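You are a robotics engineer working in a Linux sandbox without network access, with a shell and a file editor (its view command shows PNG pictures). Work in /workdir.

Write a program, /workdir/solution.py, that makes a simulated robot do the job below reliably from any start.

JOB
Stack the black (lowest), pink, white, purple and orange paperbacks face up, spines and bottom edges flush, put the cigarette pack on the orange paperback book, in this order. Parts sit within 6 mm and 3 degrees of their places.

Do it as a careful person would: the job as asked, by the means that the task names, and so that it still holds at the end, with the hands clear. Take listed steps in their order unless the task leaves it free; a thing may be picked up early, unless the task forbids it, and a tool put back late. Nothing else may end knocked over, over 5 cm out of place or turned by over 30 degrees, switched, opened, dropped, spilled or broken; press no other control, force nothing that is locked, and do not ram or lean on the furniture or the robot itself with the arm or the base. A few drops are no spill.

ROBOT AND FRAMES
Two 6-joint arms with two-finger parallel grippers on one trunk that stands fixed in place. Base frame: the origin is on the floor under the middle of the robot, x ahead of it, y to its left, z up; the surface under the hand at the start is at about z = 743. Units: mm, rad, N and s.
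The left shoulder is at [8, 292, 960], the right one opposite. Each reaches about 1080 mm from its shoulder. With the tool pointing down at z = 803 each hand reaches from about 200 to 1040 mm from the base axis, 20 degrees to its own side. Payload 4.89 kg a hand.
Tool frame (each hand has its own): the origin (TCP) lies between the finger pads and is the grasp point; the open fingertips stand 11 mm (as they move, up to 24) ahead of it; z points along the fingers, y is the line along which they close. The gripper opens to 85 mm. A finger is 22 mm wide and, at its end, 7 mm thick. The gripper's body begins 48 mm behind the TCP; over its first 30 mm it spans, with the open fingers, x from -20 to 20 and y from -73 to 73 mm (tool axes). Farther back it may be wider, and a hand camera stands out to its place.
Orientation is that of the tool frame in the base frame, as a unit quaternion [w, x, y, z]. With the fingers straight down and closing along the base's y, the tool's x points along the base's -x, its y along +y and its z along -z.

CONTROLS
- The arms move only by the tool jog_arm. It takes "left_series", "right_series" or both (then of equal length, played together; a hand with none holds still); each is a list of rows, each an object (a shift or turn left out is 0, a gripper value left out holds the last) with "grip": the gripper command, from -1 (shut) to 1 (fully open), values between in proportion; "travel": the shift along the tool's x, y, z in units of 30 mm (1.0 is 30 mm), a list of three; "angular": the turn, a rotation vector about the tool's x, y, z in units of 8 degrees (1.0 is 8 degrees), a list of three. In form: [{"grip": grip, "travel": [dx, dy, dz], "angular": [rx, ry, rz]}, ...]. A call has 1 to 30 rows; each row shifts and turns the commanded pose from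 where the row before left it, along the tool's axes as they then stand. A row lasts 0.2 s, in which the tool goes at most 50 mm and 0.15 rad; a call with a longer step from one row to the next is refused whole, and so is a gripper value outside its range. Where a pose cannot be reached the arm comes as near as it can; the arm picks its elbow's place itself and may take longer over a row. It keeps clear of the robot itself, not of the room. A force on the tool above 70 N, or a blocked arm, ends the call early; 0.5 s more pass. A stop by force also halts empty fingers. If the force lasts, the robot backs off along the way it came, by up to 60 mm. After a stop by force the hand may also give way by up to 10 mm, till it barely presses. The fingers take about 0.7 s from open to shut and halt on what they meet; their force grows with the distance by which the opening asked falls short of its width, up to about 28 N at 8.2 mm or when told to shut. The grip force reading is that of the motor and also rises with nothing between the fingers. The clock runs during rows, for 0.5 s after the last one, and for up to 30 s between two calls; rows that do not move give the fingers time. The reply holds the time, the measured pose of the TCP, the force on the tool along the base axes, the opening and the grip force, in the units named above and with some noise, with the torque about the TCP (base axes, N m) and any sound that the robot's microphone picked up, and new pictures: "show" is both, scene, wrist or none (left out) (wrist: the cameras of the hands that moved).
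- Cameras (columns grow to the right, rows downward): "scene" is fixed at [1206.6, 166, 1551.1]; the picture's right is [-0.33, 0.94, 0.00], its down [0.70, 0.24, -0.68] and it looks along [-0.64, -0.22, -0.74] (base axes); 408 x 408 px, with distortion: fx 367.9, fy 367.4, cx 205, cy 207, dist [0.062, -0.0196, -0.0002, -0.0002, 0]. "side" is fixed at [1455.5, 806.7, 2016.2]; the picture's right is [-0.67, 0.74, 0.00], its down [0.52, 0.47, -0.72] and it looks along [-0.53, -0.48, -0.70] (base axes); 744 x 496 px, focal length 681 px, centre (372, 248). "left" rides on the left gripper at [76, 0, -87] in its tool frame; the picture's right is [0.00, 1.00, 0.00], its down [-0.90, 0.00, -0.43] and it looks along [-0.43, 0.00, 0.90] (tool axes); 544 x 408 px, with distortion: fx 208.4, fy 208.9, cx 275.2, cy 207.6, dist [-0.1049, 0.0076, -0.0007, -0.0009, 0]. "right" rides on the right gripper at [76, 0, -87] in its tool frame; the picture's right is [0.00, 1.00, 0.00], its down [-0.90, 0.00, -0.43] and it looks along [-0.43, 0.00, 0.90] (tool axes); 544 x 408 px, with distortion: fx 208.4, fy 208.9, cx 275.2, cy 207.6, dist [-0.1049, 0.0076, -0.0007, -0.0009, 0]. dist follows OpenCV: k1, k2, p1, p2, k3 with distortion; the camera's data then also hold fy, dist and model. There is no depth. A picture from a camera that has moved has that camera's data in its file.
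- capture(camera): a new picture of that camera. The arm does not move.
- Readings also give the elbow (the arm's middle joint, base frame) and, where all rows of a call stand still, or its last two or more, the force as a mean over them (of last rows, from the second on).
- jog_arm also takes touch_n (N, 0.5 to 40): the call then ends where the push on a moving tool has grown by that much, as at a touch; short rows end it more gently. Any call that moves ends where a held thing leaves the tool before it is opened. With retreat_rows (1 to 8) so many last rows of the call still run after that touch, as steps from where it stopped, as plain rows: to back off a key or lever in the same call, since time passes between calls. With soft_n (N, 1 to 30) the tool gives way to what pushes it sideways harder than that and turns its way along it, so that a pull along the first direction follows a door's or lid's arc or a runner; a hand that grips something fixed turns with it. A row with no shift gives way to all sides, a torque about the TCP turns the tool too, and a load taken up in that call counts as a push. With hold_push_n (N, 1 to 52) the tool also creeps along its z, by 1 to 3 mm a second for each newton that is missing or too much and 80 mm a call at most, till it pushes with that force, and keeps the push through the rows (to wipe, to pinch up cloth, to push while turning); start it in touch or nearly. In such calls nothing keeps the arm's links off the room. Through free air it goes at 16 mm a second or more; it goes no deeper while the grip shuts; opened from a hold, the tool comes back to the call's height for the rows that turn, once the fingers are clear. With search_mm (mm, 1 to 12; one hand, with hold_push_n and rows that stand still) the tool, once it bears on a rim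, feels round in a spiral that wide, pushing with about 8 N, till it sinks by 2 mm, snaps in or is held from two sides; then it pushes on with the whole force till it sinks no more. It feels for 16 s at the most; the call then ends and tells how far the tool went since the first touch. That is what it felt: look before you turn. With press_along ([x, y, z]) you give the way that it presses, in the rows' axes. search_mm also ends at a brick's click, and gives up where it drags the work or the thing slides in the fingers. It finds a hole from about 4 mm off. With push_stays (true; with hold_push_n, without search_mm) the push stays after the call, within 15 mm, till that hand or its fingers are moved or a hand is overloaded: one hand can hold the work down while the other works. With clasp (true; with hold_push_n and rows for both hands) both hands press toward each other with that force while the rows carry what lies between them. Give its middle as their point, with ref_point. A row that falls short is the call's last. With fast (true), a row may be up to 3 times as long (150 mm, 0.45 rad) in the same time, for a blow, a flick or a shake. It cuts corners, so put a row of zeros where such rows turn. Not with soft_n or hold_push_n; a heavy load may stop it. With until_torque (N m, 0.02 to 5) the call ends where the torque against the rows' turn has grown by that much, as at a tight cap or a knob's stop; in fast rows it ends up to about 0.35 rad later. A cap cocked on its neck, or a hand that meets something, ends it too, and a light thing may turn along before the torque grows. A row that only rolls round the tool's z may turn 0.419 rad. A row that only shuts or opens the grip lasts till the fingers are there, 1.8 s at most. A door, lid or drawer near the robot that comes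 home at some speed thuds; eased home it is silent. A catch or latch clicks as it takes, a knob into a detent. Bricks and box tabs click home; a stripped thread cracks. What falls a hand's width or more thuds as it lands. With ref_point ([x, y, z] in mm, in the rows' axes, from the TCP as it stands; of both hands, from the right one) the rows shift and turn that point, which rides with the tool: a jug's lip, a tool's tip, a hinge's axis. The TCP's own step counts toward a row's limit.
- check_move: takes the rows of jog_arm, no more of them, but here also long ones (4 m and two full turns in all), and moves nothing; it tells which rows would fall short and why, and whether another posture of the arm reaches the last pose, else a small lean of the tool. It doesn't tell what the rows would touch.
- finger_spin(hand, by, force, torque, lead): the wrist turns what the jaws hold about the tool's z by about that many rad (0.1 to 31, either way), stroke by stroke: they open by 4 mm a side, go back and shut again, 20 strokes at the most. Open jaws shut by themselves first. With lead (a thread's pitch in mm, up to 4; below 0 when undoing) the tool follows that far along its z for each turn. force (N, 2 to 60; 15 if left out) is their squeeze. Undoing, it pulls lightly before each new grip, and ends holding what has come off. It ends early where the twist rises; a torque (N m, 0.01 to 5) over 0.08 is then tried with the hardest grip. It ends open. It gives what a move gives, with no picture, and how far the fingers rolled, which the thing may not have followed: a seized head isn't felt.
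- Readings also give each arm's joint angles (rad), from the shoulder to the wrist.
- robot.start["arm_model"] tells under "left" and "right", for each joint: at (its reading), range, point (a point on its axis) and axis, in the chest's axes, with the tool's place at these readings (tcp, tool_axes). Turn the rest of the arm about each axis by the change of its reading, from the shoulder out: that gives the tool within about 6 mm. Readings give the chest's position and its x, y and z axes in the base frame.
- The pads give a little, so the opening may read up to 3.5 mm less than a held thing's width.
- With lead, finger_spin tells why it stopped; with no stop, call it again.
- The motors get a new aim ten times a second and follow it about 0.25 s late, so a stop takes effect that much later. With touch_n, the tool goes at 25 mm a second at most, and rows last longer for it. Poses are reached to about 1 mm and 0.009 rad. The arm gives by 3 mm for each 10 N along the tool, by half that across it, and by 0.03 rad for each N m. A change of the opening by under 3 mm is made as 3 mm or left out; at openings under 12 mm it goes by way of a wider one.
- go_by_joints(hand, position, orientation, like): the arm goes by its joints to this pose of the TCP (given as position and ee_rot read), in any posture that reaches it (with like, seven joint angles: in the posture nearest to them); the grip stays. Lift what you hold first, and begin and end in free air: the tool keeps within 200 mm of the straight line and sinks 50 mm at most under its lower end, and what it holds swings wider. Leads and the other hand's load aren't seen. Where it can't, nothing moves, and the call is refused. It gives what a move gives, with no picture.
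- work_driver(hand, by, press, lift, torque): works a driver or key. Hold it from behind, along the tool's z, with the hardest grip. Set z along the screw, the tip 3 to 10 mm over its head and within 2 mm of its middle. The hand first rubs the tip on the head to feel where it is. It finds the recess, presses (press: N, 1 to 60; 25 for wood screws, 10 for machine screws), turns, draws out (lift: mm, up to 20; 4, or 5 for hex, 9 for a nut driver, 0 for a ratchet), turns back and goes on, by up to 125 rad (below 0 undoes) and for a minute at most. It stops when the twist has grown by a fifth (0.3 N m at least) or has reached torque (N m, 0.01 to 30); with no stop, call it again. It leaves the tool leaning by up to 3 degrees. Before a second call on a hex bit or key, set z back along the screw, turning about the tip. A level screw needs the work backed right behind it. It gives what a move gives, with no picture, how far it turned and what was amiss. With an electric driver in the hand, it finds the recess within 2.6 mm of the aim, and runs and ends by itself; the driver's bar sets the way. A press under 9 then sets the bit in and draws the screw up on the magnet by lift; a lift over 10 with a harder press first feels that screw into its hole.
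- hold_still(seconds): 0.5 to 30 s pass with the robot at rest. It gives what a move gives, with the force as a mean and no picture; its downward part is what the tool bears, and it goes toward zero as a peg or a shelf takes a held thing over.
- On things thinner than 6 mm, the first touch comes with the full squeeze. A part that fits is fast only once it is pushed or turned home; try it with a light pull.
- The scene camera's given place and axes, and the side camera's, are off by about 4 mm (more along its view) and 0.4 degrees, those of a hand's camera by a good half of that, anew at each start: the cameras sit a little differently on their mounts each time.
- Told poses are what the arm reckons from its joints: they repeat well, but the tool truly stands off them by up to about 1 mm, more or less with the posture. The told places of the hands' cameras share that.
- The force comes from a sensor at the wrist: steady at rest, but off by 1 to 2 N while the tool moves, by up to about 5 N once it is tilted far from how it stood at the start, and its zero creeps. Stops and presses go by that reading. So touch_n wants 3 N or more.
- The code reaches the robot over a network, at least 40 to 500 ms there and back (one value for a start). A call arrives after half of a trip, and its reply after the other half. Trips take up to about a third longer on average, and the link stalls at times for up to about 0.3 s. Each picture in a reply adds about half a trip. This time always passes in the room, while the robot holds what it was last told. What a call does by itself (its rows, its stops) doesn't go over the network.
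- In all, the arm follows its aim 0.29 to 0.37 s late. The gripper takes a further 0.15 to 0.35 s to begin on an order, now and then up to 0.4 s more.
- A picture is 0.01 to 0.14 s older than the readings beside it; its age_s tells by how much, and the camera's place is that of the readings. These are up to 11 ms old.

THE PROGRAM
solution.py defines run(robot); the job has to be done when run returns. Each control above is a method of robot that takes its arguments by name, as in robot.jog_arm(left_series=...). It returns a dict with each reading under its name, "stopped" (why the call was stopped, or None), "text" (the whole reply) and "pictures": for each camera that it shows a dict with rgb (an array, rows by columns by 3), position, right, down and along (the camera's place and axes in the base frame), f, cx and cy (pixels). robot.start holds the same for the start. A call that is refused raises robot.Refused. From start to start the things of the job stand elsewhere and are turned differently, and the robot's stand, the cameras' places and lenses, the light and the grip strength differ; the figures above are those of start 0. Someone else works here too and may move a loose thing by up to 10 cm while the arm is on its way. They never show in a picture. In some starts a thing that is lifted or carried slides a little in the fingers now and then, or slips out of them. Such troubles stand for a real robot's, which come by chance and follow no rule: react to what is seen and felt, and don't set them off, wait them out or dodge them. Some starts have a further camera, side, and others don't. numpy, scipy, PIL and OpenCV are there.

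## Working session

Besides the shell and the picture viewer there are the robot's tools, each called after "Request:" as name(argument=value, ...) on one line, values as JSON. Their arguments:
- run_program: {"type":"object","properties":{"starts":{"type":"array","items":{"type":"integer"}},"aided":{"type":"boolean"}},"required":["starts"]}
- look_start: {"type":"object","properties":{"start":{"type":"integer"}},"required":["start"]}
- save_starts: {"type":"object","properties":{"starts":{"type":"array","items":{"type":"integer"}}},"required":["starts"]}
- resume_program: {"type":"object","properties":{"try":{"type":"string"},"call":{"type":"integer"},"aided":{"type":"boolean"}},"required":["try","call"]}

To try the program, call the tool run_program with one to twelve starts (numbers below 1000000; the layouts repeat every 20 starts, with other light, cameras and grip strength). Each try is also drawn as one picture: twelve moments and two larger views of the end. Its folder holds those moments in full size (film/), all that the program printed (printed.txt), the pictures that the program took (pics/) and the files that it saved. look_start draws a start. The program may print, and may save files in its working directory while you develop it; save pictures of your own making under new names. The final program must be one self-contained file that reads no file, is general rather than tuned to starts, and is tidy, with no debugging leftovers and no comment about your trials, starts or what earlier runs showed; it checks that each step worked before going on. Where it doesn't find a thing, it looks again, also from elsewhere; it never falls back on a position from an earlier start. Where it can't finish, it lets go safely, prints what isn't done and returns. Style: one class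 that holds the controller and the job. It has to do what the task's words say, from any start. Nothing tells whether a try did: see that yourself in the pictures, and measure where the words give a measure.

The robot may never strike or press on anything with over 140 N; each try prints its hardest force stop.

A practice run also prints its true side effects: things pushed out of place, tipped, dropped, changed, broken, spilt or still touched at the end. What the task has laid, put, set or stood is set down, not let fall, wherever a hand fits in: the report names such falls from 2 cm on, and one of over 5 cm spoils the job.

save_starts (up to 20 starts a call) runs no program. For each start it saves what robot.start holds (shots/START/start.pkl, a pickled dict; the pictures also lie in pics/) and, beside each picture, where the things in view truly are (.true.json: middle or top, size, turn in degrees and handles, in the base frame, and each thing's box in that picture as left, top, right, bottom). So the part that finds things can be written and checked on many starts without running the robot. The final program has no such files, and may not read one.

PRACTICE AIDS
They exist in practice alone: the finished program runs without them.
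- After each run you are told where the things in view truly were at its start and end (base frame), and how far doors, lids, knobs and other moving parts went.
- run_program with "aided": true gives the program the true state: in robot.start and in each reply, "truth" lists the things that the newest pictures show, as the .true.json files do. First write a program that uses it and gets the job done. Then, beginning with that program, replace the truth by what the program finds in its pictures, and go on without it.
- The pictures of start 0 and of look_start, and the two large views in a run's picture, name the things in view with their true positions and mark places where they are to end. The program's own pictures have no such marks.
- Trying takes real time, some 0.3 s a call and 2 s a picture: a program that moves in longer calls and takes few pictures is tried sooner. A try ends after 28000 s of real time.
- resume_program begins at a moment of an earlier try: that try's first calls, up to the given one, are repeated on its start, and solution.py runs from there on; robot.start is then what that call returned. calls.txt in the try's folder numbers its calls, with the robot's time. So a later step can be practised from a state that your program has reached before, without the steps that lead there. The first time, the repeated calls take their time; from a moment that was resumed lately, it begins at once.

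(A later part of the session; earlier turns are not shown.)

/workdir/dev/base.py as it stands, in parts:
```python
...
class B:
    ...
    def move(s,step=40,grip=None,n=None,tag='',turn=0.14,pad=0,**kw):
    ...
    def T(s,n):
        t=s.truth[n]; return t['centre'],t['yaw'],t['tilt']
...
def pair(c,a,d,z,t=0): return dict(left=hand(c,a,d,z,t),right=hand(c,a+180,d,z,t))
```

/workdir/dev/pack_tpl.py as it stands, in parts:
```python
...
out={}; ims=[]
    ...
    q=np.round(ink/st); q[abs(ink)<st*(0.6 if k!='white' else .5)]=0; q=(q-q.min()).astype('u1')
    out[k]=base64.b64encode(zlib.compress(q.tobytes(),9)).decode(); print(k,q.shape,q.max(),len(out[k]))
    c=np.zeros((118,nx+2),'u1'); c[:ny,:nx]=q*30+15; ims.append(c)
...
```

```bash
cd /workdir && python3 - <<'E'
import pickle,numpy as np
D=pickle.load(open('runs/009_start21/data.pkl','rb'))
for d in D: 
    p=d['pic']; print(d['tag'],d['cam'],p['rgb'].shape,np.round(p['position']),[k for k in p if k!='rgb'] if d is D[0] else '')
print(D[0]['read'].keys())
print(D[-1]['truth'])
E
python3 - <<'E'
import pickle,numpy as np,cv2
D=pickle.load(open('/workdir/runs/009_start21/data.pkl','rb'))
ims=[cv2.resize(d['pic']['rgb'][...,::-1],(544,408)) for d in D[:12]]
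cv2.imwrite('/workdir/dev/m.png',np.vstack([np.hstack(ims[i:i+3]) for i in range(0,12,3)]))
E
```

```text
start scene (408, 408, 3) [1026.  397. 1577.] ['position', 'right', 'down', 'along', 'f', 'cx', 'cy', 'fy', 'dist', 'model', 'age_s']
start right (408, 544, 3) [ 611. -406. 1083.] 
start left (408, 544, 3) [ 585.  260. 1152.] 
start side (496, 744, 3) [1067. -290. 1577.] 
s2 scene (408, 408, 3) [1026.  397. 1577.] 
s2 right (408, 544, 3) [ 483. -269. 1136.] 
s2 left (408, 544, 3) [ 484.  251. 1137.] 
s3 right (408, 544, 3) [ 699. -266. 1086.] 
s3 left (408, 544, 3) [ 700.  207. 1087.] 
s4 right (408, 544, 3) [ 710. -316. 1106.] 
s4 left (408, 544, 3) [ 711.  298. 1107.] 
black paperback book right (408, 544, 3) [ 562. -285.  996.] 
black paperback book right (408, 544, 3) [ 580. -298.  995.] 
white paperback book right (408, 544, 3) [394. -44. 995.] 
white paperback book right (408, 544, 3) [413. -58. 995.] 
purple paperback book left (408, 544, 3) [506. 212. 997.] 
purple paperback book left (408, 544, 3) [525. 226. 997.] 
orange paperback book left (408, 544, 3) [511. 395. 997.] 
orange paperback book left (408, 544, 3) [528. 408. 997.] 
cigarette pack right (408, 544, 3) [747. -23. 966.] 
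cigarette pack right (408, 544, 3) [767. -36. 966.] 
pale pink paperback book right (408, 544, 3) [ 490. -201.  996.] 
pale pink paperback book right (408, 544, 3) [ 509. -214.  996.] 
black paperback book right (408, 544, 3) [ 704. -279.  996.] 
black paperback book right (408, 544, 3) [ 722. -292.  996.] 
dict_keys(['left_position', 'left_ee_rot', 'left_force', 'left_wrist_torque', 'left_gripper_width', 'left_gripper_force', 'left_joint angles', 'left_elbow', 'right_position', 'right_ee_rot', 'right_force', 'right_wrist_torque', 'right_gripper_width', 'right_gripper_force', 'right_joint angles', 'right_elbow'])
[{'name': 'black paperback book', 'centre': [721.0, -276.0, 748.0], 'size': [140.0, 232.0, 10.0], 'yaw': 104.0, 'tilt': 0, 'foot_top_z': [743.0, 753.0]}, {'name': 'pale pink paperback book', 'centre': [507.0, -199.0, 745.0], 'size': [140.0, 219.0, 4.0], 'yaw': 154.0, 'tilt': 0, 'foot_top_z': [743.0, 747.0]}, {'name': 'white paperback book', 'centre': [411.0, -42.0, 746.0], 'size': [142.0, 218.0, 6.0], 'yaw': 161.0, 'tilt': 0, 'foot_top_z': [743.0, 749.0]}, {'name': 'purple paperback book', 'centre': [522.0, 209.0, 748.0], 'size': [120.0, 186.0, 10.0], 'yaw': -84.0, 'tilt': 0, 'foot_top_z': [743.0, 753.0]}, {'name': 'orange paperback book', 'centre': [525.0, 391.0, 747.0], 'size': [111.0, 178.0, 8.0], 'yaw': -87.0, 'tilt': 0, 'foot_top_z': [743.0, 751.0]}, {'name': 'cigarette pack', 'centre': [764.0, -20.0, 753.0], 'size': [46.0, 76.0, 21.0], 'yaw': 65.0, 'tilt': 0, 'foot_top_z': [743.0, 764.0]}, {'name': 'cover of the black paperback book', 'centre': [721.0, -276.0, 763.0], 'handles': [[705.0, -210.0, 764.0]], 'moves': 'turns', 'axis': [0.97, 0.24, 0.0], 'pivot': [738.0, -344.0, 764.0], 'now': -0.0, 'shut_open': [0.0, 180.0]}, {'name': 'front half of the black paperback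 book', 'centre': [721.0, -276.0, 758.0], 'handles': [[705.0, -210.0, 758.0]], 'moves': 'turns', 'axis': [0.97, 0.24, 0.0], 'pivot': [738.0, -344.0, 753.0], 'now': -0.0, 'shut_open': [0.0, 180.0]}, {'name': 'cover of the purple paperback book', 'centre': [522.0, 209.0, 762.0], 'handles': [[527.0, 151.0, 763.0]], 'moves': 'turns', 'axis': [-0.99, -0.1, 0.0], 'pivot': [516.0, 269.0, 763.0], 'now': -0.0, 'shut_open': [0.0, 180.0]}, {'name': 'cover of the orange paperback book', 'centre': [525.0, 391.0, 758.0], 'handles': [[528.0, 338.0, 759.0]], 'moves': 'turns', 'axis': [-1.0, -0.05, 0.0], 'pivot': [522.0, 447.0, 759.0], 'now': -0.0, 'shut_open': [0.0, 180.0]}, {'name': 'cover of the pale pink paperback book', 'centre': [507.0, -199.0, 751.0], 'handles': [[446.0, -169.0, 752.0]], 'moves': 'turns', 'axis': [0.43, 0.9, 0.0], 'pivot': [570.0, -229.0, 752.0], 'now': -0.0, 'shut_open': [0.0, 180.0]}, {'name': 'front half of the purple paperback book', 'centre': [522.0, 209.0, 757.0], 'handles': [[527.0, 151.0, 757.0]], 'moves': 'turns', 'axis': [-0.99, -0.1, 0.0], 'pivot': [516.0, 269.0, 753.0], 'now': -0.0, 'shut_open': [0.0, 180.0]}, {'name': 'front half of the pale pink paperback book', 'centre': [507.0, -199.0, 749.0], 'handles': [[446.0, -169.0, 749.0]], 'moves': 'turns', 'axis': [0.43, 0.9, 0.0], 'pivot': [570.0, -229.0, 747.0], 'now': -0.0, 'shut_open': [0.0, 180.0]}, {'name': 'front half of the orange paperback book', 'centre': [525.0, 391.0, 754.0], 'handles': [[528.0, 338.0, 754.0]], 'moves': 'turns', 'axis': [-1.0, -0.05, 0.0], 'pivot': [522.0, 447.0, 751.0], 'now': -0.0, 'shut_open': [0.0, 180.0]}, {'name': 'cigarette pack lid', 'centre': [726.0, -2.0, 756.0], 'handles': [[733.0, -5.0, 764.0]], 'moves': 'turns', 'axis': [-0.43, -0.9, 0.0], 'pivot': [729.0, -3.0, 743.0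], 'now': -0.0, 'shut_open': [0.0, 150.0]}, {'name': 'cover of the white paperback book', 'centre': [411.0, -42.0, 754.0], 'handles': [[346.0, -19.0, 755.0]], 'moves': 'turns', 'axis': [0.33, 0.94, 0.0], 'pivot': [478.0, -66.0, 755.0], 'now': -0.0, 'shut_open': [0.0, 180.0]}]
```

View /workdir/dev/m.png

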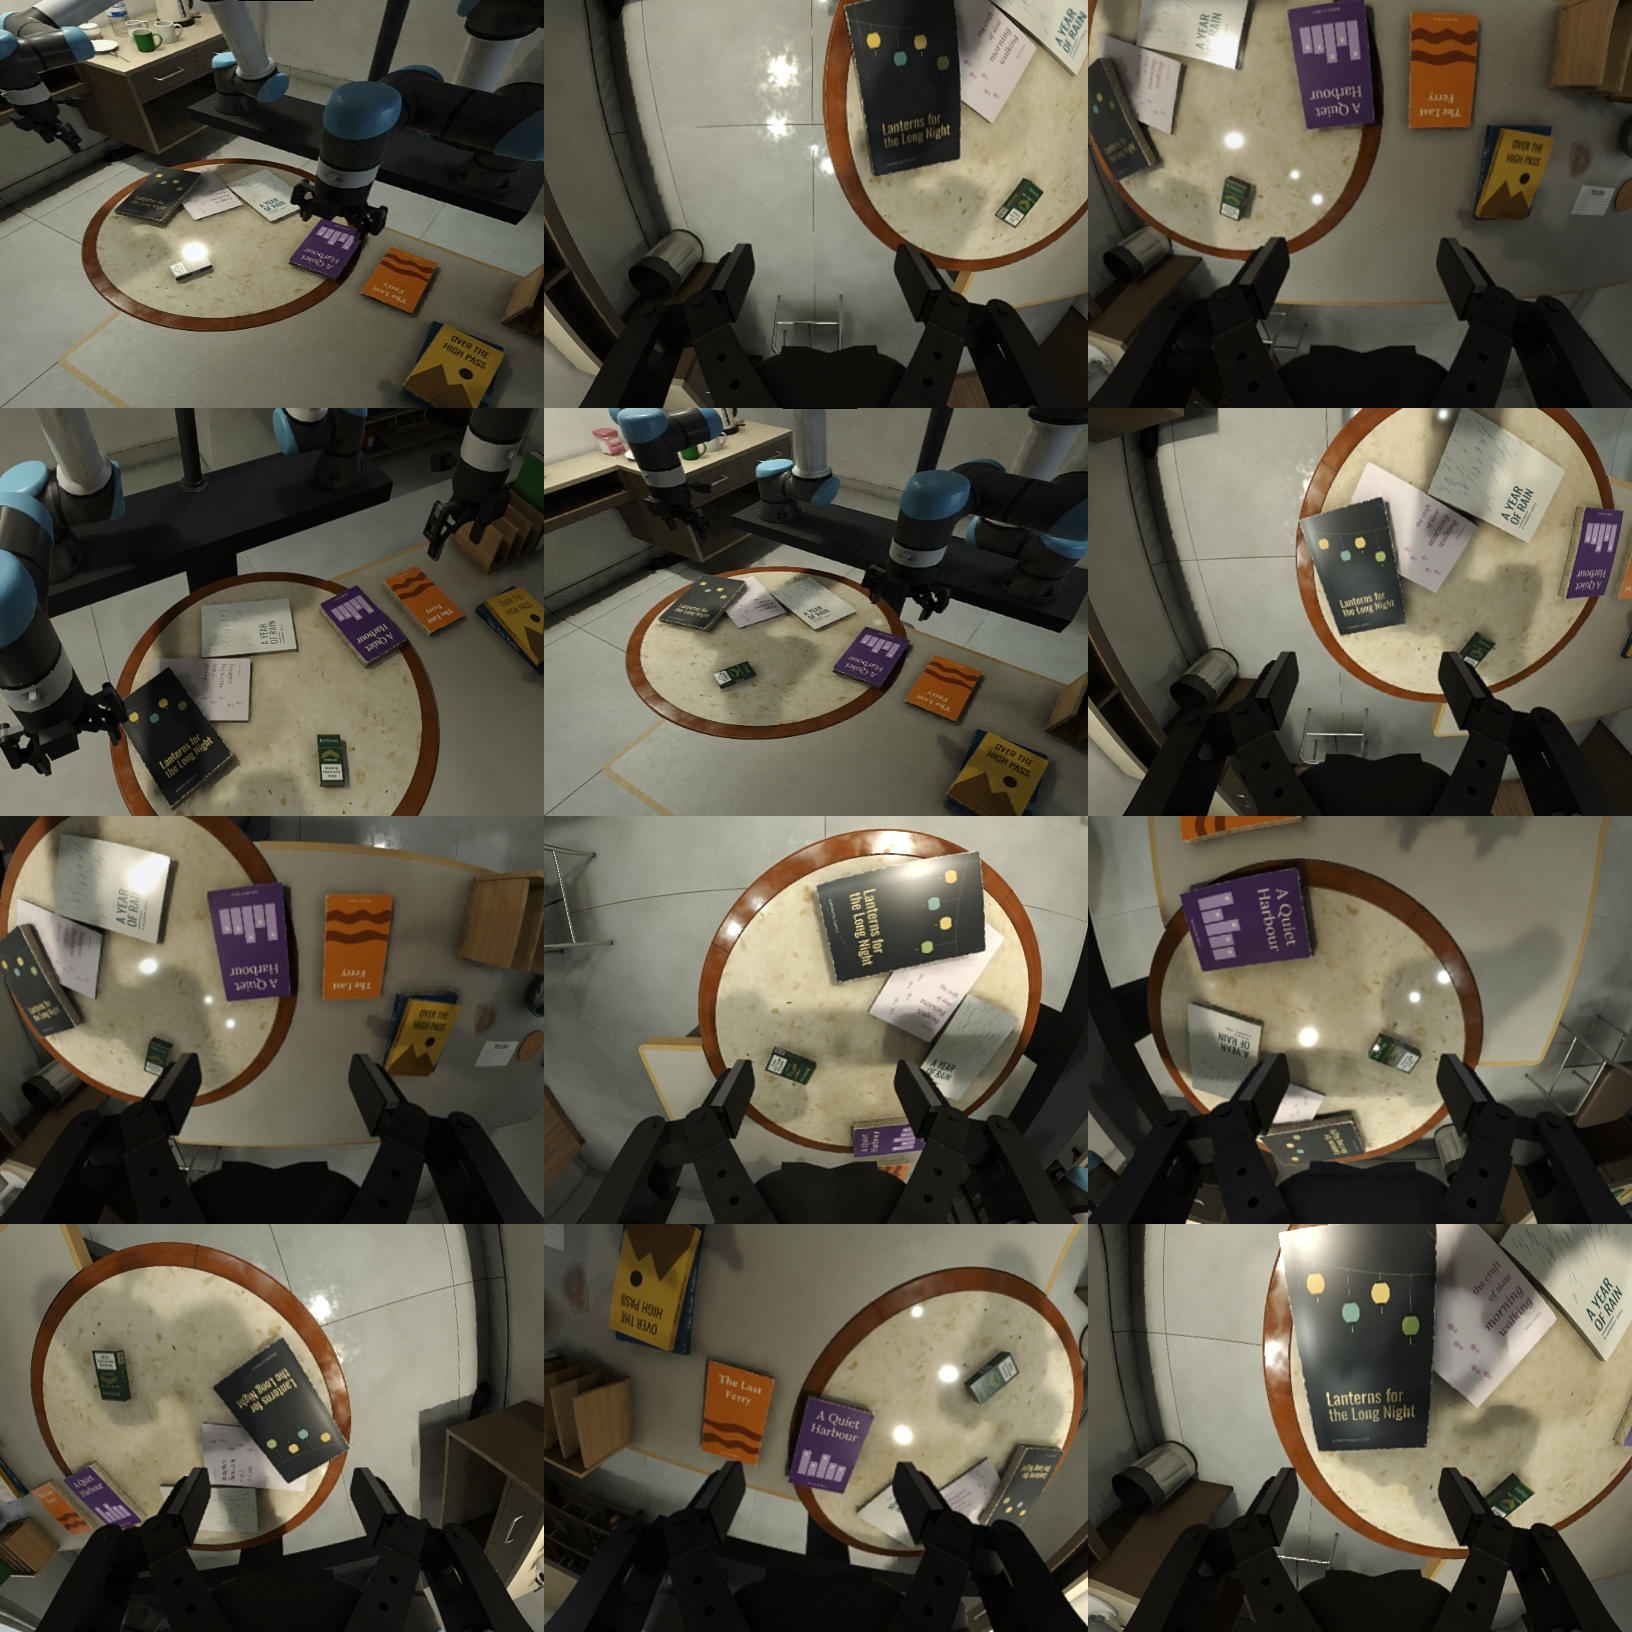

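```bash
cd /workdir && for s in 0 21 43 65 88 117; do echo == $s; cut -c1-220 runs/009_start$s/printed.txt | head -12; done; cat dev/e4.py | head -60
```

```text
== 0
drag [-7.1, -1.8, 13.5] [134.   9.  -7.]
 stopped in row 3 (right hand): the held thing left the tool; the commanded pose is now the measured one
[0. 0. 0.] [-0.1 -0.4  1.3]
 17.0 [600.8  31.9 798.2] dz -0.7 ([605.0, 32.0, 792.0], 92.0, 0) -0.0
 32.0 [696.2  -2.  798.8] dz -6.1 ([699.0, 2.0, 792.0], 150.0, 2) -0.0
 10.0 [695.6  -0.7 799. ] dz 0.5 ([698.0, -3.0, 789.0], 41.0, 4) -0.0
 12.0 [601.   32.3 799.2] dz -0.4 ([607.0, 34.0, 778.0], 91.0, 19) -0.0
 10.0 [600.8  30.4 762.5] dz 12.4 ([607.0, 32.0, 748.0], 90.0, 0) -0.0
== 21
drag [-8.3, -1.5, 17.5] [143.   7.  -7.]
[ 1.5 -0.1 -1.2] [-0.1 -0.1  0.1]
 25.0 [522.5 208.8 799.9] dz 0.0 ([522.0, 209.0, 792.0], -84.0, 1) -0.0
 22.0 [700.2  -0.9 800.5] dz -5.3 ([700.0, -2.0, 792.0], -30.0, 2) -0.0
 25.0 [700.5   1.6 800.6] dz 3.4 ([700.0, 2.0, 793.0], -139.0, 2) -0.0
 22.0 [522.3 208.3 800.5] dz -0.5 ([521.0, 209.0, 793.0], -84.0, 0) -0.0
 20.0 [522.  208.6 756. ] dz -0.9 ([521.0, 209.0, 748.0], -84.0, 0) -0.0
== 43
drag [-5.7, -1.1, 12.3] [145.   7.  -7.]
 stopped in row 3 (right hand): the held thing left the tool; the commanded pose is now the measured one
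[0. 0. 0.] [-0.3 -0.1  0. ]
 0.0 [561.5 222.2 801.9] dz 3.7 ([565.0, 219.0, 748.0], 91.0, 0) -0.0
 1.0 [692.    9.6 802.8] dz 3.8 ([565.0, 219.0, 748.0], 91.0, 0) -0.0
 0.0 [691.9   8.1 803. ] dz 3.5 ([565.0, 219.0, 748.0], 91.0, 0) -0.0
 -0.0 [560.9 221.8 802. ] dz 5.4 ([565.0, 219.0, 748.0], 91.0, 0) -0.0
 -0.0 [561.1 221.5 756.8] dz 4.9 ([565.0, 219.0, 748.0], 91.0, 0) -0.0
== 65
drag [-6.4, -0.6, 15.5] [108.   6.  -2.]
 stopped in row 3 (right hand): the held thing left the tool; the commanded pose is now the measured one
[0. 0. 0.] [ 0.1 -0.1 -0. ]
 0.0 [616.6 218.4 802.1] dz 0.6 ([623.0, 216.0, 748.0], 75.0, 0) -0.0
 0.0 [692.7  10.1 802. ] dz 0.9 ([623.0, 216.0, 748.0], 75.0, 0) -0.0
 -0.0 [692.6   8.6 802.2] dz 1.2 ([623.0, 216.0, 748.0], 75.0, 0) -0.0
 -0.0 [615.8 218.2 802. ] dz 0.6 ([623.0, 216.0, 748.0], 75.0, 0) -0.0
 0.0 [616.  218.2 756.6] dz 0.3 ([623.0, 216.0, 748.0], 75.0, 0) -0.0
== 88
drag [-9.6, -1.0, 18.3] [130.   7.  -7.]
 stopped in row 3 (right hand): the held thing left the tool; the commanded pose is now the measured one
[0. 0. 0.] [ 0.1 -0.2  0.1]
 0.0 [547.8 137.9 802.9] dz 4.7 ([556.0, 128.0, 748.0], 87.0, 0) -0.0
 1.0 [688.3  14.8 802.9] dz 3.7 ([556.0, 128.0, 748.0], 87.0, 0) -0.0
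 0.0 [688.5  12.6 803.2] dz 4.1 ([556.0, 128.0, 748.0], 87.0, 0) -0.0
 0.0 [547.2 136.9 803.5] dz 5.1 ([556.0, 128.0, 748.0], 87.0, 0) -0.0
 0.0 [547.5 137.4 757.5] dz 4.2 ([556.0, 128.0, 748.0], 87.0, 0) -0.0
== 117
drag [-4.9, -1.5, 10.7] [141.   6.  -7.]
[ 1.3 -0.3  1.2] [-0.1 -0.   0.1]
 0.0 [562.5 129.  801.8] dz -1.9 ([592.0, 80.0, 748.0], 95.0, 0) -0.0
 1.0 [700.5   0.6 802. ] dz -2.0 ([592.0, 80.0, 748.0], 95.0, 0) -0.0
 -0.0 [700.1   0.2 802.1] dz -2.4 ([592.0, 80.0, 748.0], 95.0, 0) -0.0
 0.0 [562.2 128.9 802. ] dz -2.3 ([592.0, 80.0, 748.0], 95.0, 0) -0.0
 0.0 [562.1 129.  764.5] dz -16.8 ([592.0, 80.0, 748.0], 95.0, 0) -0.0
SZ={'black':(140,232,20),'pale pink':(140,219,8.6),'white':(142,218,12),'purple':(120,186,20),'orange':(111,178,16)}
def run(robot):
    b=B(robot); n='purple'; W,L,T=SZ[n]
    def look(cam='left'):
        b.upd(robot.capture(camera=cam)); c,y,t=b.T(n+' paperback book'); return np.array(c),y,t,b.truth['front half of the purple paperback book']['now']
    def sync():
        for h in b.cmd: b.cmd[h]=b.pose(h)
    def sq(a):
        return np.round([np.array(b.last['left_force'])@U(a),-np.array(b.last['right_force'])@U(a),np.array(b.last['left_force'])@U(a+90),b.last['left_force'][2],b.last['right_force'][2]],1)
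    def test(g,F,builtin,t=2.5):
        print('=== g',g,'F',F,'builtin',builtin,'lean',t)
        half=W/2 if g%180==0 else L/2
        say=b.say; b.say=lambda tag,hs=0: b.last['stopped'] and tag not in('touch',) and print(tag,b.last['stopped'])
        c,yaw,_=b.T(n+' paperback book')
        a=(yaw+g+90)%360-90
        b.move(**pair(c,a,half+10,900,t),tag='HOVER '+n)
        c,yaw,_,_=look(); a=(yaw+g+90)%360-90; sync()
        b.move(**pair(c,a,half+7,750,t),tag='low',step=25)
        b.move(**pair(c,a,half+7,744,t),pad=2,tag='raise')
        d=half-F/3.3
        if builtin:
            b.move(**pair(c,a,half-1,744,t),step=2,pad=1,tag='squeeze'); d=half
            b.cmd=pair(c,a,d,744,t)
        else: b.move(**pair(c,a,d,744,t),step=2,pad=3,tag='squeeze')
        def go(c0,a0,z0,c1,a1,z1,N,pad=0):
            rows={'left_series':[],'right_series':[]}; kw={}
            if builtin:
                mid=(b.pose('left')[0]+b.pose('right')[0])/2; p,R=b.pose('right')
                kw=dict(clasp=True,hold_push_n=F,ref_point=list(R.T@(mid-p)))
            for k in range(1,N+1):
                s=k/N; P=pair(c0+(c1-c0)*s,a0+(a1-a0)*s,d,z0+(z1-z0)*s,t)
                for h in P:
                    if builtin: 
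                        m0=np.array([*(c0+(c1-c0)*(k-1)/N)[:2],z0+(z1-z0)*(k-1)/N]); m1=np.array([*(c0+(c1-c0)*s)[:2],z0+(z1-z0)*s])
                        rows[h+'_series']+=b.rows(h,m1,P[h][1],1,frm=(m0,b.cmd[h][1]))
                    else: rows[h+'_series']+=b.rows(h,*P[h],1)
                    b.cmd[h]=P[h]
            for h in rows: rows[h]+=[{}]*pad
            b.upd(robot.jog_arm(**rows,**kw))
            mid=(b.pose('left')[0]+b.pose('right')[0])/2
            print('  t%.1f'%b.last['clock'],b.last['stopped'] or '',sq(a1),'mid',mid,'dz %.1f'%(b.pose('left')[0][2]-b.pose('right')[0][2]),look())
        go(c,a,744,c,a,744,8)
        go(c,a,744,c,a,790,6)
        c1=np.array([720,-60,0.]); c=np.array([*c[:2],0.]); c2=np.array([630,0,0.])
        go(c,a,790,c1,150,790,20)
        go(c1,150,790,c1,40,790,28)
        a2=85 if False else a
        go(c1,40,790,c2,a2,790,15)
        go(c2,a2,790,c2,a2,744.5,8)
        sync()
        b.move(**pair(c2,a2,half+7,746,t),step=3,tag='open')
        b.move(**pair(c2,a2,half+10,900,t),tag='up'); sync()
        b.say=say
    test(90,22,False); test(90,22,True); test(90,35,True); test(90,33,False)
    c,yaw,_=b.T(n+' paperback book')
```

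```bash
cd /workdir && python3 - <<'E'
import pickle,json
s=pickle.load(open('shots/0/start.pkl','rb'))
print(json.dumps(s['arm_model'])[:2500])
print([k for k in s])
E
python3 - <<'E'
import base64,zlib,numpy as np
exec(open('/workdir/dev/prints.txt').read())
q=np.frombuffer(zlib.decompress(base64.b64decode(PRINTS['black'])),'u1').reshape(116,70)
for r in q[:60]: print(''.join(' 1234567'[v] for v in r))
E
```

```text
{"left": {"at": [0.38624, 0.23754, 0.0, 1.44286, 1.68023, 1.57062, 0.38642], "range": [[-2.96706, 2.96706], [-1.65806, 1.95477], [0.0, 0.0], [0.03491, 2.86234], [-1.15192, 4.76475], [-2.96706, 2.96706], [-3.05433, 3.05433]], "point": [[60.0, 420.0, 0.0], [8.0, 292.2, 0.0], [8.0, 292.2, 0.0], [150.0, 375.8, 413.1], [510.9, 229.1, 370.2], [463.1, 111.4, 370.2], [555.7, 73.7, 270.2]], "axis": [[0.0, 0.0, -1.0], [0.3767, 0.9263, 0.0], [0.0, 0.0, 0.0], [0.3767, 0.9263, 0.0], [-0.3767, -0.9263, 0.0], [0.9263, -0.3767, -0.0001], [0.0002, 0.0002, 1.0]], "slides": [false, false, false, false, false, false, false], "tcp": [555.7, 73.7, 128.1], "tool_axes": [[-1.0, -0.0001, 0.0002], [-0.0001, 1.0, -0.0002], [-0.0002, -0.0002, -1.0]]}, "right": {"at": [-0.2131, -0.07383, 0.0, 2.04099, 1.96699, 1.5708, -0.21328], "range": [[-2.96706, 2.96706], [-1.65806, 1.95477], [0.0, 0.0], [0.03491, 2.86234], [-1.15192, 4.76475], [-2.96706, 2.96706], [-3.05433, 3.05433]], "point": [[60.0, -420.0, 0.0], [89.2, -285.1, 0.0], [89.2, -285.1, 0.0], [30.8, -406.5, 423.8], [384.3, -483.0, 272.5], [411.2, -358.9, 272.5], [508.9, -380.1, 172.5]], "axis": [[0.0, 0.0, 1.0], [0.2116, 0.9774, 0.0], [0.0, 0.0, 0.0], [0.2116, 0.9774, 0.0], [-0.2116, -0.9774, 0.0], [-0.9774, 0.2116, 0.0002], [-0.0002, 0.0, -1.0]], "slides": [false, false, false, false, false, false, false], "tcp": [508.8, -380.1, 30.5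], "tool_axes": [[-1.0, -0.0001, 0.0002], [-0.0001, 1.0, 0.0], [-0.0002, 0.0, -1.0]]}}
['stopped', 'text', 'clock', 'left_position', 'left_ee_rot', 'left_force', 'left_wrist_torque', 'left_gripper_width', 'left_gripper_force', 'left_joint angles', 'left_elbow', 'right_position', 'right_ee_rot', 'right_force', 'right_wrist_torque', 'right_gripper_width', 'right_gripper_force', 'right_joint angles', 'right_elbow', 'chest position', 'chest axes', 'pictures', 'arm_model']
                                                                      
                                                                      
         111                                                          
         1111                                                         
         11111                                                        
         11111                                                        
          1111                                                        
          11111                                                       
          11111                                                       
          11111                                                       
          11111                                                       
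      1  11111                                                        
         12111                                                        
         122111                                                       
      1  11111111                                                     
      1 1111111 11                                                    
      1 1111111                                                       
      111111111                                                       
      111111                                                          
      11111233332            1                                        
      1   24555552           1                                        
      1   34455554                       1  1                         
      1  1444555551                         1       1                 
      1  2444555552                                       1           
      1  1445556651                                                   
      1  1455556651                       1  11                       
      11  35555663           1           4666662                      
      11  1344443            1          37777775                      
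      1 1                               577777772         1           
             11              1         1677777774                     
              1                        1677777774                     
              1                        1677777773         1           
                                        477777762                     
                          1222221       26777774                      
                          3555553        243344                       
                         255555552                                    
      1                  355555553          1                         
                         455555554          1             1           
                         455555554          2             1           
                         355555553          1                         
                         155555551                                    
                          2545552                      1333331        
                           1   1                      14555553        
                                                      355555542       
                             1                        455555553       
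                             1                        455555553       
                             1                        455555553       
                                                      355555552       
                                                      145555541       
                                                       2433331        
                                                                      
                                                          1           
                                                          1           
      1                                                               
      1                                                               
      1                                                               
      1                                                               
                                                                      
                                                                      
                                                                      
```

```bash
cd /workdir && python3 - <<'E'
s=open('dev/pack_tpl.py').read()
s=s.replace("    out[k]=base64","    if k=='black': q[:17]=0; q[:60][q[:60]<2]=0; q[17:28,:10]=0; q[:,:7]=0\n    out[k]=base64")
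open('dev/pack_tpl.py','w').write(s)
E
python3 dev/pack_tpl.py
cat > dev/p_vision.py <<'E'
# ---------------------------------------------------------------- seeing
# A pose is [x, y, z, tilt about x, tilt about y, yaw] of the middle of a top face (mm, rad).
# In a thing's own frame x runs from the spine to the fore-edge and y from the foot to the head.


def axes_of(pose):
    return Rotation.from_rotvec([pose[3], pose[4], 0]).as_matrix() @ turn_z(pose[5])


def on_face(pose, points):
    """Base-frame places of points given in the plane of a top face."""
    return pose[:3] + points @ axes_of(pose)[:, :2].T


def make_view(name, picture):
    rgb = picture["rgb"].astype(np.float32)
    return SimpleNamespace(
        name=name, rgb=rgb, grey=rgb.mean(axis=2), position=np.array(picture["position"], float),
        axes=np.array([picture[key] for key in ("right", "down", "along")], float),
        focal=np.array([picture["f"], picture.get("fy", picture["f"])]),
        centre=np.array([picture["cx"], picture["cy"]]), dist=picture.get("dist") or [0] * 5)


def in_camera(view, mount, points):
    """Points in the camera's axes; mount is the camera's shift and turn from its told place."""
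    told = (points - view.position) @ view.axes.T
    return (told - mount[:3]) @ Rotation.from_rotvec(mount[3:]).as_matrix()


def sample(view, mount, points, image):
    """The image's values at a grid of base-frame points, and which of them are in the picture."""
    local = in_camera(view, mount, points)
    depth = np.maximum(local[..., 2], 1e-3)
    a, b = local[..., 0] / depth, local[..., 1] / depth
    r2 = np.minimum(a * a + b * b, 4.5)
    k1, k2, p1, p2, k3 = view.dist
    radial = 1 + r2 * (k1 + r2 * (k2 + r2 * k3))
    u = view.focal[0] * (a * radial + 2 * p1 * a * b + p2 * (r2 + 2 * a * a)) + view.centre[0]
    v = view.focal[1] * (b * radial + 2 * p2 * a * b + p1 * (r2 + 2 * b * b)) + view.centre[1]
    inside = (r2 < 4.5) & (u > 1) & (v > 1) & (u < image.shape[1] - 2) & (v < image.shape[0] - 2)
    u, v = (np.clip(w, -5, 2000).astype(np.float32) for w in (u, v))
    return cv2.remap(image, u, v, cv2.INTER_CUBIC, borderMode=cv2.BORDER_REPLICATE), inside


def face_grid(width, length, cell):
    """Cell middles over a face, laid out like a picture of it with the head at the top."""
    columns, rows = round(width / cell), round(length / cell)
    return np.dstack(np.meshgrid((np.arange(columns) - (columns - 1) / 2) * cell,
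                                 ((rows - 1) / 2 - np.arange(rows)) * cell))


def blur(image, sigma):
    return cv2.GaussianBlur(image, (0, 0), sigma)


def contrast(image, floor):
    """Fine detail at an even strength, whatever the light, shade or glare."""
    detail = blur(image, 0.8) - blur(image, 3.0)
    return detail / np.sqrt(blur(detail * detail, 4.0) + floor ** 2)


def make_model(name):
    """A thing's print, prepared as turned stencils for searching and as patches for measuring."""
    width, length, _ = SIZES[name]
    ink = np.frombuffer(zlib.decompress(base64.b64decode(PRINTS[name])), np.uint8)
    ink = ink.reshape((length + 1) // 2, (width + 1) // 2).astype(np.float32)
    fine = cv2.resize(ink, (width, length), interpolation=cv2.INTER_CUBIC)
    reach, stride = (9, 8) if name == PACK else (13, 13)
    grid, patches = face_grid(width, length, 1), []
    for row in range(reach + 2, length - reach - 2, stride):
        for column in range(reach + 2, width - reach - 2, stride):
            patch = fine[row - reach:row + reach + 1, column - reach:column + reach + 1]
            slopes = np.array(np.gradient(blur(patch, 1.0)))[:, 3:-3, 3:-3].reshape(2, -1)
            weak, strong = np.linalg.eigvalsh(slopes @ slopes.T / slopes.shape[1])
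            if weak > 0.008 and weak > 0.08 * strong:
                patches.append((row - reach, column - reach, patch, grid[row, column]))
    cell = 2.0 if name == PACK else 2.5
    coarse = contrast(cv2.resize(fine, None, fx=1 / cell, fy=1 / cell, interpolation=cv2.INTER_AREA), 0.25)
    side = int(np.hypot(*coarse.shape)) // 2 * 2 + 1
    middle, stencils = (np.array(coarse.shape[::-1]) - 1) / 2, []
    for degrees in range(0, 360, 8 if name == PACK else 4):
        warp = cv2.getRotationMatrix2D(tuple(middle), degrees, 1.0)
        warp[:, 2] += side // 2 - middle
        stencils.append((np.radians(degrees), cv2.warpAffine(coarse, warp, (side, side)) / np.sum(coarse ** 2)))
    return SimpleNamespace(width=width, length=length, patches=patches, cell=cell, stencils=stencils)


def search(model, view, mount, height, count=3):
    """The level poses at a height whose print is most like the picture."""
    middle = view.position + view.axes[2] * (height - view.position[2]) / view.axes[2, 2]
    span = min(4.0 * (view.position[2] - height), 1100)
    grid = face_grid(span, span, model.cell) + middle[:2]
    plan, inside = sample(view, mount, np.dstack([grid, np.full(grid.shape[:2], height)]), view.grey)
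    pad = len(model.stencils[0][1]) // 2
    plan = np.pad(contrast(plan, 2.0) * inside, pad)
    best, yaws = np.full(grid.shape[:2], -1.0), np.zeros(grid.shape[:2])
    for yaw, stencil in model.stencils:
        score = cv2.matchTemplate(plan, stencil, cv2.TM_CCORR)
        yaws[score > best] = yaw
        best = np.maximum(best, score)
    poses = []
    for _ in range(count):
        at = np.unravel_index(np.argmax(best), best.shape)
        poses.append(np.array([*grid[at], height, 0, 0, yaws[at]]))
        best[np.linalg.norm(grid - grid[at], axis=2) < 15] = -1
    return poses


def match(model, view, mount, pose, radius):
    """Finds the print's patches near a pose; each row is a patch's x and y and its ray in the camera."""
    grid = face_grid(model.width + 2 * radius, model.length + 2 * radius, 1)
    flat, inside = sample(view, mount, on_face(pose, grid), view.grey)
    flat -= blur(flat, 12)
    marks = []
    for row, column, patch, point in model.patches:
        size = len(patch) + 2 * radius
        window = np.s_[row:row + size, column:column + size]
        if inside[window].mean() < 0.9:
            continue
        score = cv2.matchTemplate(flat[window], patch, cv2.TM_CCOEFF_NORMED)
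        i, j = np.unravel_index(np.argmax(score), score.shape)
        if score[i, j] > 0.62 and 0 < i < 2 * radius and 0 < j < 2 * radius:
            down, right = (0.5 * (s[0] - s[2]) / min(s[0] - 2 * s[1] + s[2], -1e-6)
                           for s in (score[i - 1:i + 2, j], score[i, j - 1:j + 2]))
            marks.append([*point, point[0] + j + right - radius, point[1] - (i + down - radius)])
    marks = np.reshape(marks, (-1, 4))
    rays = in_camera(view, mount, on_face(pose, marks[:, 2:]))
    return np.hstack([marks[:, :2], rays[:, :2] / rays[:, 2:]])


def misfit(view, mount, pose, marks):
    """How many pixels the marks lie from where a pose would put them."""
    local = in_camera(view, mount, on_face(pose, marks[:, :2]))
    return (local[:, :2] / local[:, 2:] - marks[:, 2:]) * view.focal[0]


def fit(pose, sightings, slack):
    """The pose that best explains (view, mount, marks) sightings; slack is how freely it may rise and tilt."""
    def residuals(change):
        errors = [misfit(view, mount, pose + change, marks).ravel() for view, mount, marks in sightings]
        return np.concatenate(errors + [change[2:5] / [5.0, 0.05, 0.05] * 0.3 / slack])

    scale = [1, 1, 1, 0.01, 0.01, 0.01]
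    rough = least_squares(residuals, np.zeros(6), x_scale=scale, loss="soft_l1", f_scale=0.5, max_nfev=8)
    return pose + least_squares(residuals, rough.x, x_scale=scale, loss="cauchy", f_scale=0.5, max_nfev=8).x


def track(model, cameras, pose):
    """Refines a rough pose in (view, mount) cameras; gives it with the sightings that agree with it."""
    sightings = []
    for radius in (8, 4, 3):
        sightings = [(view, mount, match(model, view, mount, pose, radius)) for view, mount in cameras]
        sightings = [sighting for sighting in sightings if len(sighting[2]) >= 2]
        if sum(len(marks) for _, _, marks in sightings) < 5:
            return pose, []
        pose = fit(pose, sightings, 1.0)
    agreed = [(view, mount, marks[np.linalg.norm(misfit(view, mount, pose, marks), axis=1) < 1.0])
              for view, mount, marks in sightings]
    return pose, [sighting for sighting in agreed if len(sighting[2]) >= 2]
E
cat > dev/p_head.py <<'E'
import base64
import zlib
from types import SimpleNamespace

import cv2
import numpy as np
from scipy.optimize import least_squares
from scipy.spatial.transform import Rotation

BOOKS = ("black", "pink", "white", "purple", "orange")
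PACK = "pack"
SIZES = {"black": (140, 232, 20.6), "pink": (140, 219, 8.7), "white": (142, 218, 11.7),
         "purple": (120, 186, 19.7), "orange": (111, 178, 15.6), PACK: (46, 86, 21.0)}
def turn_z(angle):
    c, s = np.cos(angle), np.sin(angle)
    return np.array([[c, -s, 0], [s, c, 0], [0, 0, 1]])
E
cat > dev/tv.py <<'E'
import sys,pickle,time
for f in ('p_head.py','prints.txt','p_vision.py'): exec(open('/workdir/dev/'+f).read())
np.set_printoptions(precision=1,suppress=True,linewidth=200)
TN={'black':'black paperback book','pink':'pale pink paperback book','white':'white paperback book','purple':'purple paperback book','orange':'orange paperback book','pack':'cigarette pack'}
M={n:make_model(n) for n in SIZES}
print({n:len(m.patches) for n,m in M.items()})
Z=np.zeros(6)
if __name__=='__main__':
  for s in sys.argv[1:]:
    D=pickle.load(open(f'/workdir/runs/009_start{s}/data.pkl','rb')); T={}
    for d in D[:12]:
        T.update({t['name']:t for t in d['truth'] or []})
    for d in D[:12]:
        T.update({t['name']:t for t in d['truth'] or []})
        if d['cam']=='side' or d['tag']=='s2' and d['cam']=='scene': continue
        v=make_view(d['cam'],d['pic']); t0=time.time(); out=[]
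        for n in SIZES:
            t=T[TN[n]]; c=np.array(t['centre'][:2]); y=np.radians(t['yaw'])
            if n=='pack': c=c+6*np.array([-np.sin(y),np.cos(y)])
            tp=np.array([*c,743+SIZES[n][2]+(7 if n=='black' else 0),0,0,y])
            p,S=track(M[n],[(v,Z)],tp); nt=sum(len(x[2]) for x in S)
            good=0;bad=0
            for p in search(M[n],v,Z,743+SIZES[n][2]):
                p,S=track(M[n],[(v,Z)],p); k=sum(len(x[2]) for x in S)
                if np.linalg.norm(p[:2]-c)<15 and abs((p[5]-y+np.pi)%(2*np.pi)-np.pi)<.1: good=max(good,k)
                else: bad=max(bad,k)
            out.append('%s %2d/%2d/%d'%(n[:3],nt,good,bad))
        print(s,d['tag'][:5].ljust(5),d['cam'].ljust(5),' | '.join(out),'%.1fs'%(time.time()-t0))
E
python3 dev/tv.py 21 65
```

```text
black (116, 70) 7 816
pink (110, 70) 7 708
white (109, 71) 7 964
purple (93, 60) 7 784
orange (89, 56) 7 464
pack (43, 23) 8 264
{'black': 62, 'pink': 63, 'white': 39, 'purple': 66, 'orange': 27, 'pack': 13}Traceback (most recent call last):
  File "/workdir/dev/tv.py", line 16, in <module>
    v=make_view(d['cam'],d['pic']); t0=time.time(); out=[]
  File "<string>", line 21, in make_view
ValueError: The truth value of an array with more than one element is ambiguous. Use a.any() or a.all()
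```

```bash
cd /workdir && sed -i 's/dist=picture.get("dist") or \[0\] \* 5)/dist=picture.get("dist", np.zeros(5)))/' dev/p_vision.py && python3 dev/tv.py 21 65
```

```text
{'black': 62, 'pink': 63, 'white': 39, 'purple': 66, 'orange': 27, 'pack': 13}
21 start scene bla 60/60/14 | pin 40/40/0 | whi 35/35/0 | pur 66/66/11 | ora 27/27/0 | pac  7/ 0/0 8.5s
21 start right bla 61/61/12 | pin 39/39/0 | whi  0/ 0/0 | pur  0/ 0/0 | ora  0/ 0/0 | pac 13/13/0 6.0s
21 start left  bla 52/ 0/5 | pin 38/38/11 | whi 26/26/0 | pur 66/66/18 | ora 27/27/0 | pac 12/12/0 7.0s
21 s2    right bla 62/62/8 | pin 42/42/5 | whi 39/39/0 | pur 66/66/13 | ora  0/ 0/5 | pac 11/11/0 6.7s
21 s2    left  bla 57/57/5 | pin 36/36/0 | whi 35/35/6 | pur 66/66/18 | ora 27/27/0 | pac 11/11/0 7.2s
21 s3    right bla 61/61/9 | pin 44/44/7 | whi 27/27/0 | pur 55/55/6 | ora  0/ 0/0 | pac 13/13/0 7.4s
21 s3    left  bla 59/59/21 | pin 14/ 0/6 | whi 36/36/0 | pur 66/66/13 | ora  0/ 0/0 | pac  0/ 0/0 7.7s
21 s4    right bla 62/62/12 | pin 38/38/0 | whi  0/ 0/0 | pur 65/65/14 | ora 26/ 0/0 | pac 13/13/0 8.1s
21 s4    left  bla 62/62/7 | pin 33/33/0 | whi  0/ 0/5 | pur 66/66/18 | ora 27/27/0 | pac 10/10/0 8.0s
21 black right bla 62/62/11 | pin 44/44/7 | whi 31/31/0 | pur  0/ 0/3 | ora  0/ 0/0 | pac 11/11/0 5.0s
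65 start scene bla 62/62/9 | pin 39/39/6 | whi 36/36/6 | pur 66/66/12 | ora 27/27/0 | pac 12/13/0 9.3s
65 start right bla 62/62/7 | pin 44/44/0 | whi 33/33/7 | pur 46/46/10 | ora  0/ 0/0 | pac 13/13/0 9.2s
65 start left  bla 62/62/17 | pin 44/44/6 | whi 29/29/0 | pur 66/66/15 | ora 24/24/0 | pac  5/ 7/0 9.0s
65 s2    right bla 62/62/16 | pin 46/46/6 | whi 39/39/7 | pur 65/65/14 | ora  6/ 0/0 | pac  6/ 6/0 7.6s
65 s2    left  bla 60/ 0/10 | pin 42/42/7 | whi 35/35/0 | pur 66/66/14 | ora 27/27/0 | pac  0/ 0/0 6.8s
65 s3    right bla 59/59/9 | pin 45/45/7 | whi 11/11/6 | pur 63/63/13 | ora  0/ 0/0 | pac  6/ 0/0 6.8s
65 s3    left  bla 12/32/7 | pin 46/46/19 | whi 25/25/0 | pur 66/66/13 | ora  0/ 0/0 | pac 11/11/0 7.0s
65 s4    right bla 62/62/8 | pin 45/45/10 | whi 12/12/0 | pur 66/66/9 | ora 25/ 0/0 | pac 11/12/5 7.2s
65 s4    left  bla  0/61/8 | pin  0/44/8 | whi  0/ 0/4 | pur 66/66/17 | ora 27/27/0 | pac 11/11/0 7.6s
65 black right bla 62/62/9 | pin 45/45/3 | whi 11/11/6 | pur  0/ 0/4 | ora  0/ 0/0 | pac 12/13/0 4.1s
```

```bash
cd /workdir && cat > dev/tc.py <<'E'
exec(open('/workdir/dev/tv.py').read().split("if __name__")[0])
def calibrate(items,mounts):
    # items: list of (pose, flat, sightings)
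    def unpack(x): return dict(left=x[:6],right=x[6:12]),x[12:].reshape(-1,6)
    def res(x):
        m,ch=unpack(x); out=[x[:12]/np.tile([2.5]*3+[0.0045]*3,2)*0.5]
        for (p,flat,S),c in zip(items,ch):
            out.append(c[2:5]/([0.3,0.001,0.001] if flat else [10,.1,.1])*0.5)
            out+= [misfit(v,m[v.name],p+c,k).ravel() for v,_,k in S]
        return np.concatenate(out)
    x0=np.zeros(12+6*len(items)); sc=np.tile([1,1,1,.004,.004,.004],len(x0)//6)
    r=least_squares(res,x0,x_scale=sc,loss='soft_l1',f_scale=0.4,max_nfev=15)
    return unpack(r.x)[0],np.median(abs(res(x0))),np.median(abs(r.fun))
E={n:[] for n in SIZES}
for s in (0,21,43,65,88,117):
    D=pickle.load(open(f'/workdir/runs/009_start{s}/data.pkl','rb')); T={}
    for d in D[:2]: T.update({t['name']:t for t in d['truth'] or []})
    def tp(n,T):
        t=T[TN[n]]; c=np.array(t['centre'][:2]); y=np.radians(t['yaw'])
        if n=='pack': c=c+6*np.array([-np.sin(y),np.cos(y)])
        return np.array([*c,743+SIZES[n][2]+(7 if t['tilt'] else 0),0,0,y])
    V=[make_view(d['cam'],d['pic']) for d in D if d['tag'] in('start','s2','s3','s4') and d['cam'] in('left','right')]
    items=[]; t0=time.time()
    for n in SIZES:
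        p,S=track(M[n],[(v,Z) for v in V],tp(n,T))
        S=[(v,Z,match(M[n],v,Z,p,5)) for v in V]; S=[x for x in S if len(x[2])>0.4*len(M[n].patches)]
        if n!='black': p[2:5]=743+SIZES[n][2],0,0
        items.append((p,n!='black',S))
    m,r0,r1=calibrate(items,None)
    print(s,'res %.2f %.2f'%(r0,r1),[len(i[2]) for i in items],{h:np.r_[x[:3],np.degrees(x[3:])*10] for h,x in m.items()},'%.1fs'%(time.time()-t0))
    for d in D:
        T.update({t['name']:t for t in d['truth'] or []})
        n=[k for k in TN if TN[k]==d['tag']]
        if not n: continue
        n=n[0]; v=make_view(d['cam'],d['pic']); t=tp(n,T); o=[]
        for mm in (Z,m[v.name]):
            p,S=track(M[n],[(v,mm)],t)
            if not S: continue
            e=np.r_[turn_z(-t[5])@(p[:3]-t[:3]),np.degrees(p[3:]-t[3:])]
            q=p.copy()
            if not T[TN[n]]['tilt']: q[2:5]=t[2:5]; q=fit(q,S,0.01)
            e2=np.r_[(turn_z(-t[5])@(q[:3]-t[:3]))[:2],np.degrees(q[5]-t[5])]
            o.append('%s %s %d'%(e,e2,len(S[0][2])))
        if S and not T[TN[n]]['tilt']: E[n].append(np.r_[e2,e[2]])
        if len(sys.argv)>1: print('  ',n.ljust(6),v.name[0],' || '.join(o))
np.set_printoptions(precision=2)
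for n in E: print(n,len(E[n]),np.mean(E[n],0),np.std(E[n],0),np.abs(E[n]).max(0))
E
python3 dev/tc.py
```

```text
{'black': 62, 'pink': 63, 'white': 39, 'purple': 66, 'orange': 27, 'pack': 13}
0 res 0.44 0.12 [4, 5, 4, 4, 3, 3] {'left': array([ 0.7,  2.4,  2.2, -2.6,  1.1,  0.4]), 'right': array([ 2.4,  2.6,  2.1, -0.1, -1.3, -0.1])} 7.6s
21 res 0.64 0.13 [5, 4, 3, 4, 3, 6] {'left': array([-0.2,  3.1,  4. ,  0.9,  0.1, -1.9]), 'right': array([-3. , -2.3, -2. , -1.8, -0. , -1.2])} 7.9s
43 res 0.57 0.14 [8, 8, 5, 7, 3, 5] {'left': array([ 0.1,  0. , -0.9, -0.4,  1. , -1.1]), 'right': array([-0.1,  0.4, -6.2, -2.2, -0. , -2.2])} 8.2s
65 res 0.43 0.12 [5, 4, 4, 3, 2, 2] {'left': array([ 2.2,  4.1,  0.2, -1. ,  0.1,  1. ]), 'right': array([ 1.7,  1.9,  1.9, -2. , -3.2, -1. ])} 7.2s
88 res 0.58 0.15 [5, 8, 6, 7, 6, 2] {'left': array([ 0.7,  2.4,  5. ,  0.2, -0.5, -3. ]), 'right': array([-0.6,  0.3,  2.1, -1.8,  1.8, -2.9])} 7.0s
117 res 0.56 0.16 [6, 6, 6, 7, 7, 7] {'left': array([ 1.4, -2.9, -3.3, -5. ,  2.7, -2.3]), 'right': array([ 0.7, -1.1, -1.4, -1.7,  0.6, -2.4])} 7.4s
black 10 [-0.43 -0.63  0.21 -0.91] [0.59 1.45 0.21 0.3 ] [1.69 3.24 0.58 1.33]
pink 12 [-0.01 -0.2   0.11  0.52] [0.79 0.8  0.15 0.35] [1.66 1.42 0.29 1.02]
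white 12 [-0.22 -0.39  0.1   0.62] [0.69 1.25 0.37 0.58] [1.29 2.92 0.66 1.97]
purple 12 [ 0.35  0.22  0.13 -0.05] [0.5  0.71 0.39 0.68] [1.27 1.83 0.73 1.11]
orange 12 [ 0.33 -0.59  0.14 -1.38] [0.73 0.59 0.24 0.68] [1.43 1.42 0.46 2.29]
pack 12 [-0.47 -0.48 -0.02  0.7 ] [0.84 0.98 0.28 1.29] [1.9  2.2  0.51 2.81]
```

```bash
cd /workdir && cat > dev/e7.py <<'E'
def run(robot):
    b=B(robot); out=[]
    b.move(**pair([620,0],90,150,850,2.5))
    for x in (400,500,600,700,800):
      for y in (-300,-150,0,150,300):
        for d in (52,66,88,112):
          for sg in (1,-1):
            rows={'left_series':[],'right_series':[]}; cur=dict(b.cmd)
            for k in range(27):
                P=pair([x,y],90+sg*4*k,d,770,2.5)
                for h in P: rows[h+'_series']+=b.rows(h,*P[h],1,frm=cur[h]); cur[h]=P[h]
            try: t=robot.check_move(**rows)['text']
            except Exception as e: t='EXC '+str(e)
            out.append((x,y,d,sg,t))
    pickle.dump(out,open('lim.pkl','wb')); print(out[100][4][:900])
E
cat dev/base.py dev/e7.py > solution.py
```

```text
(no output)
```

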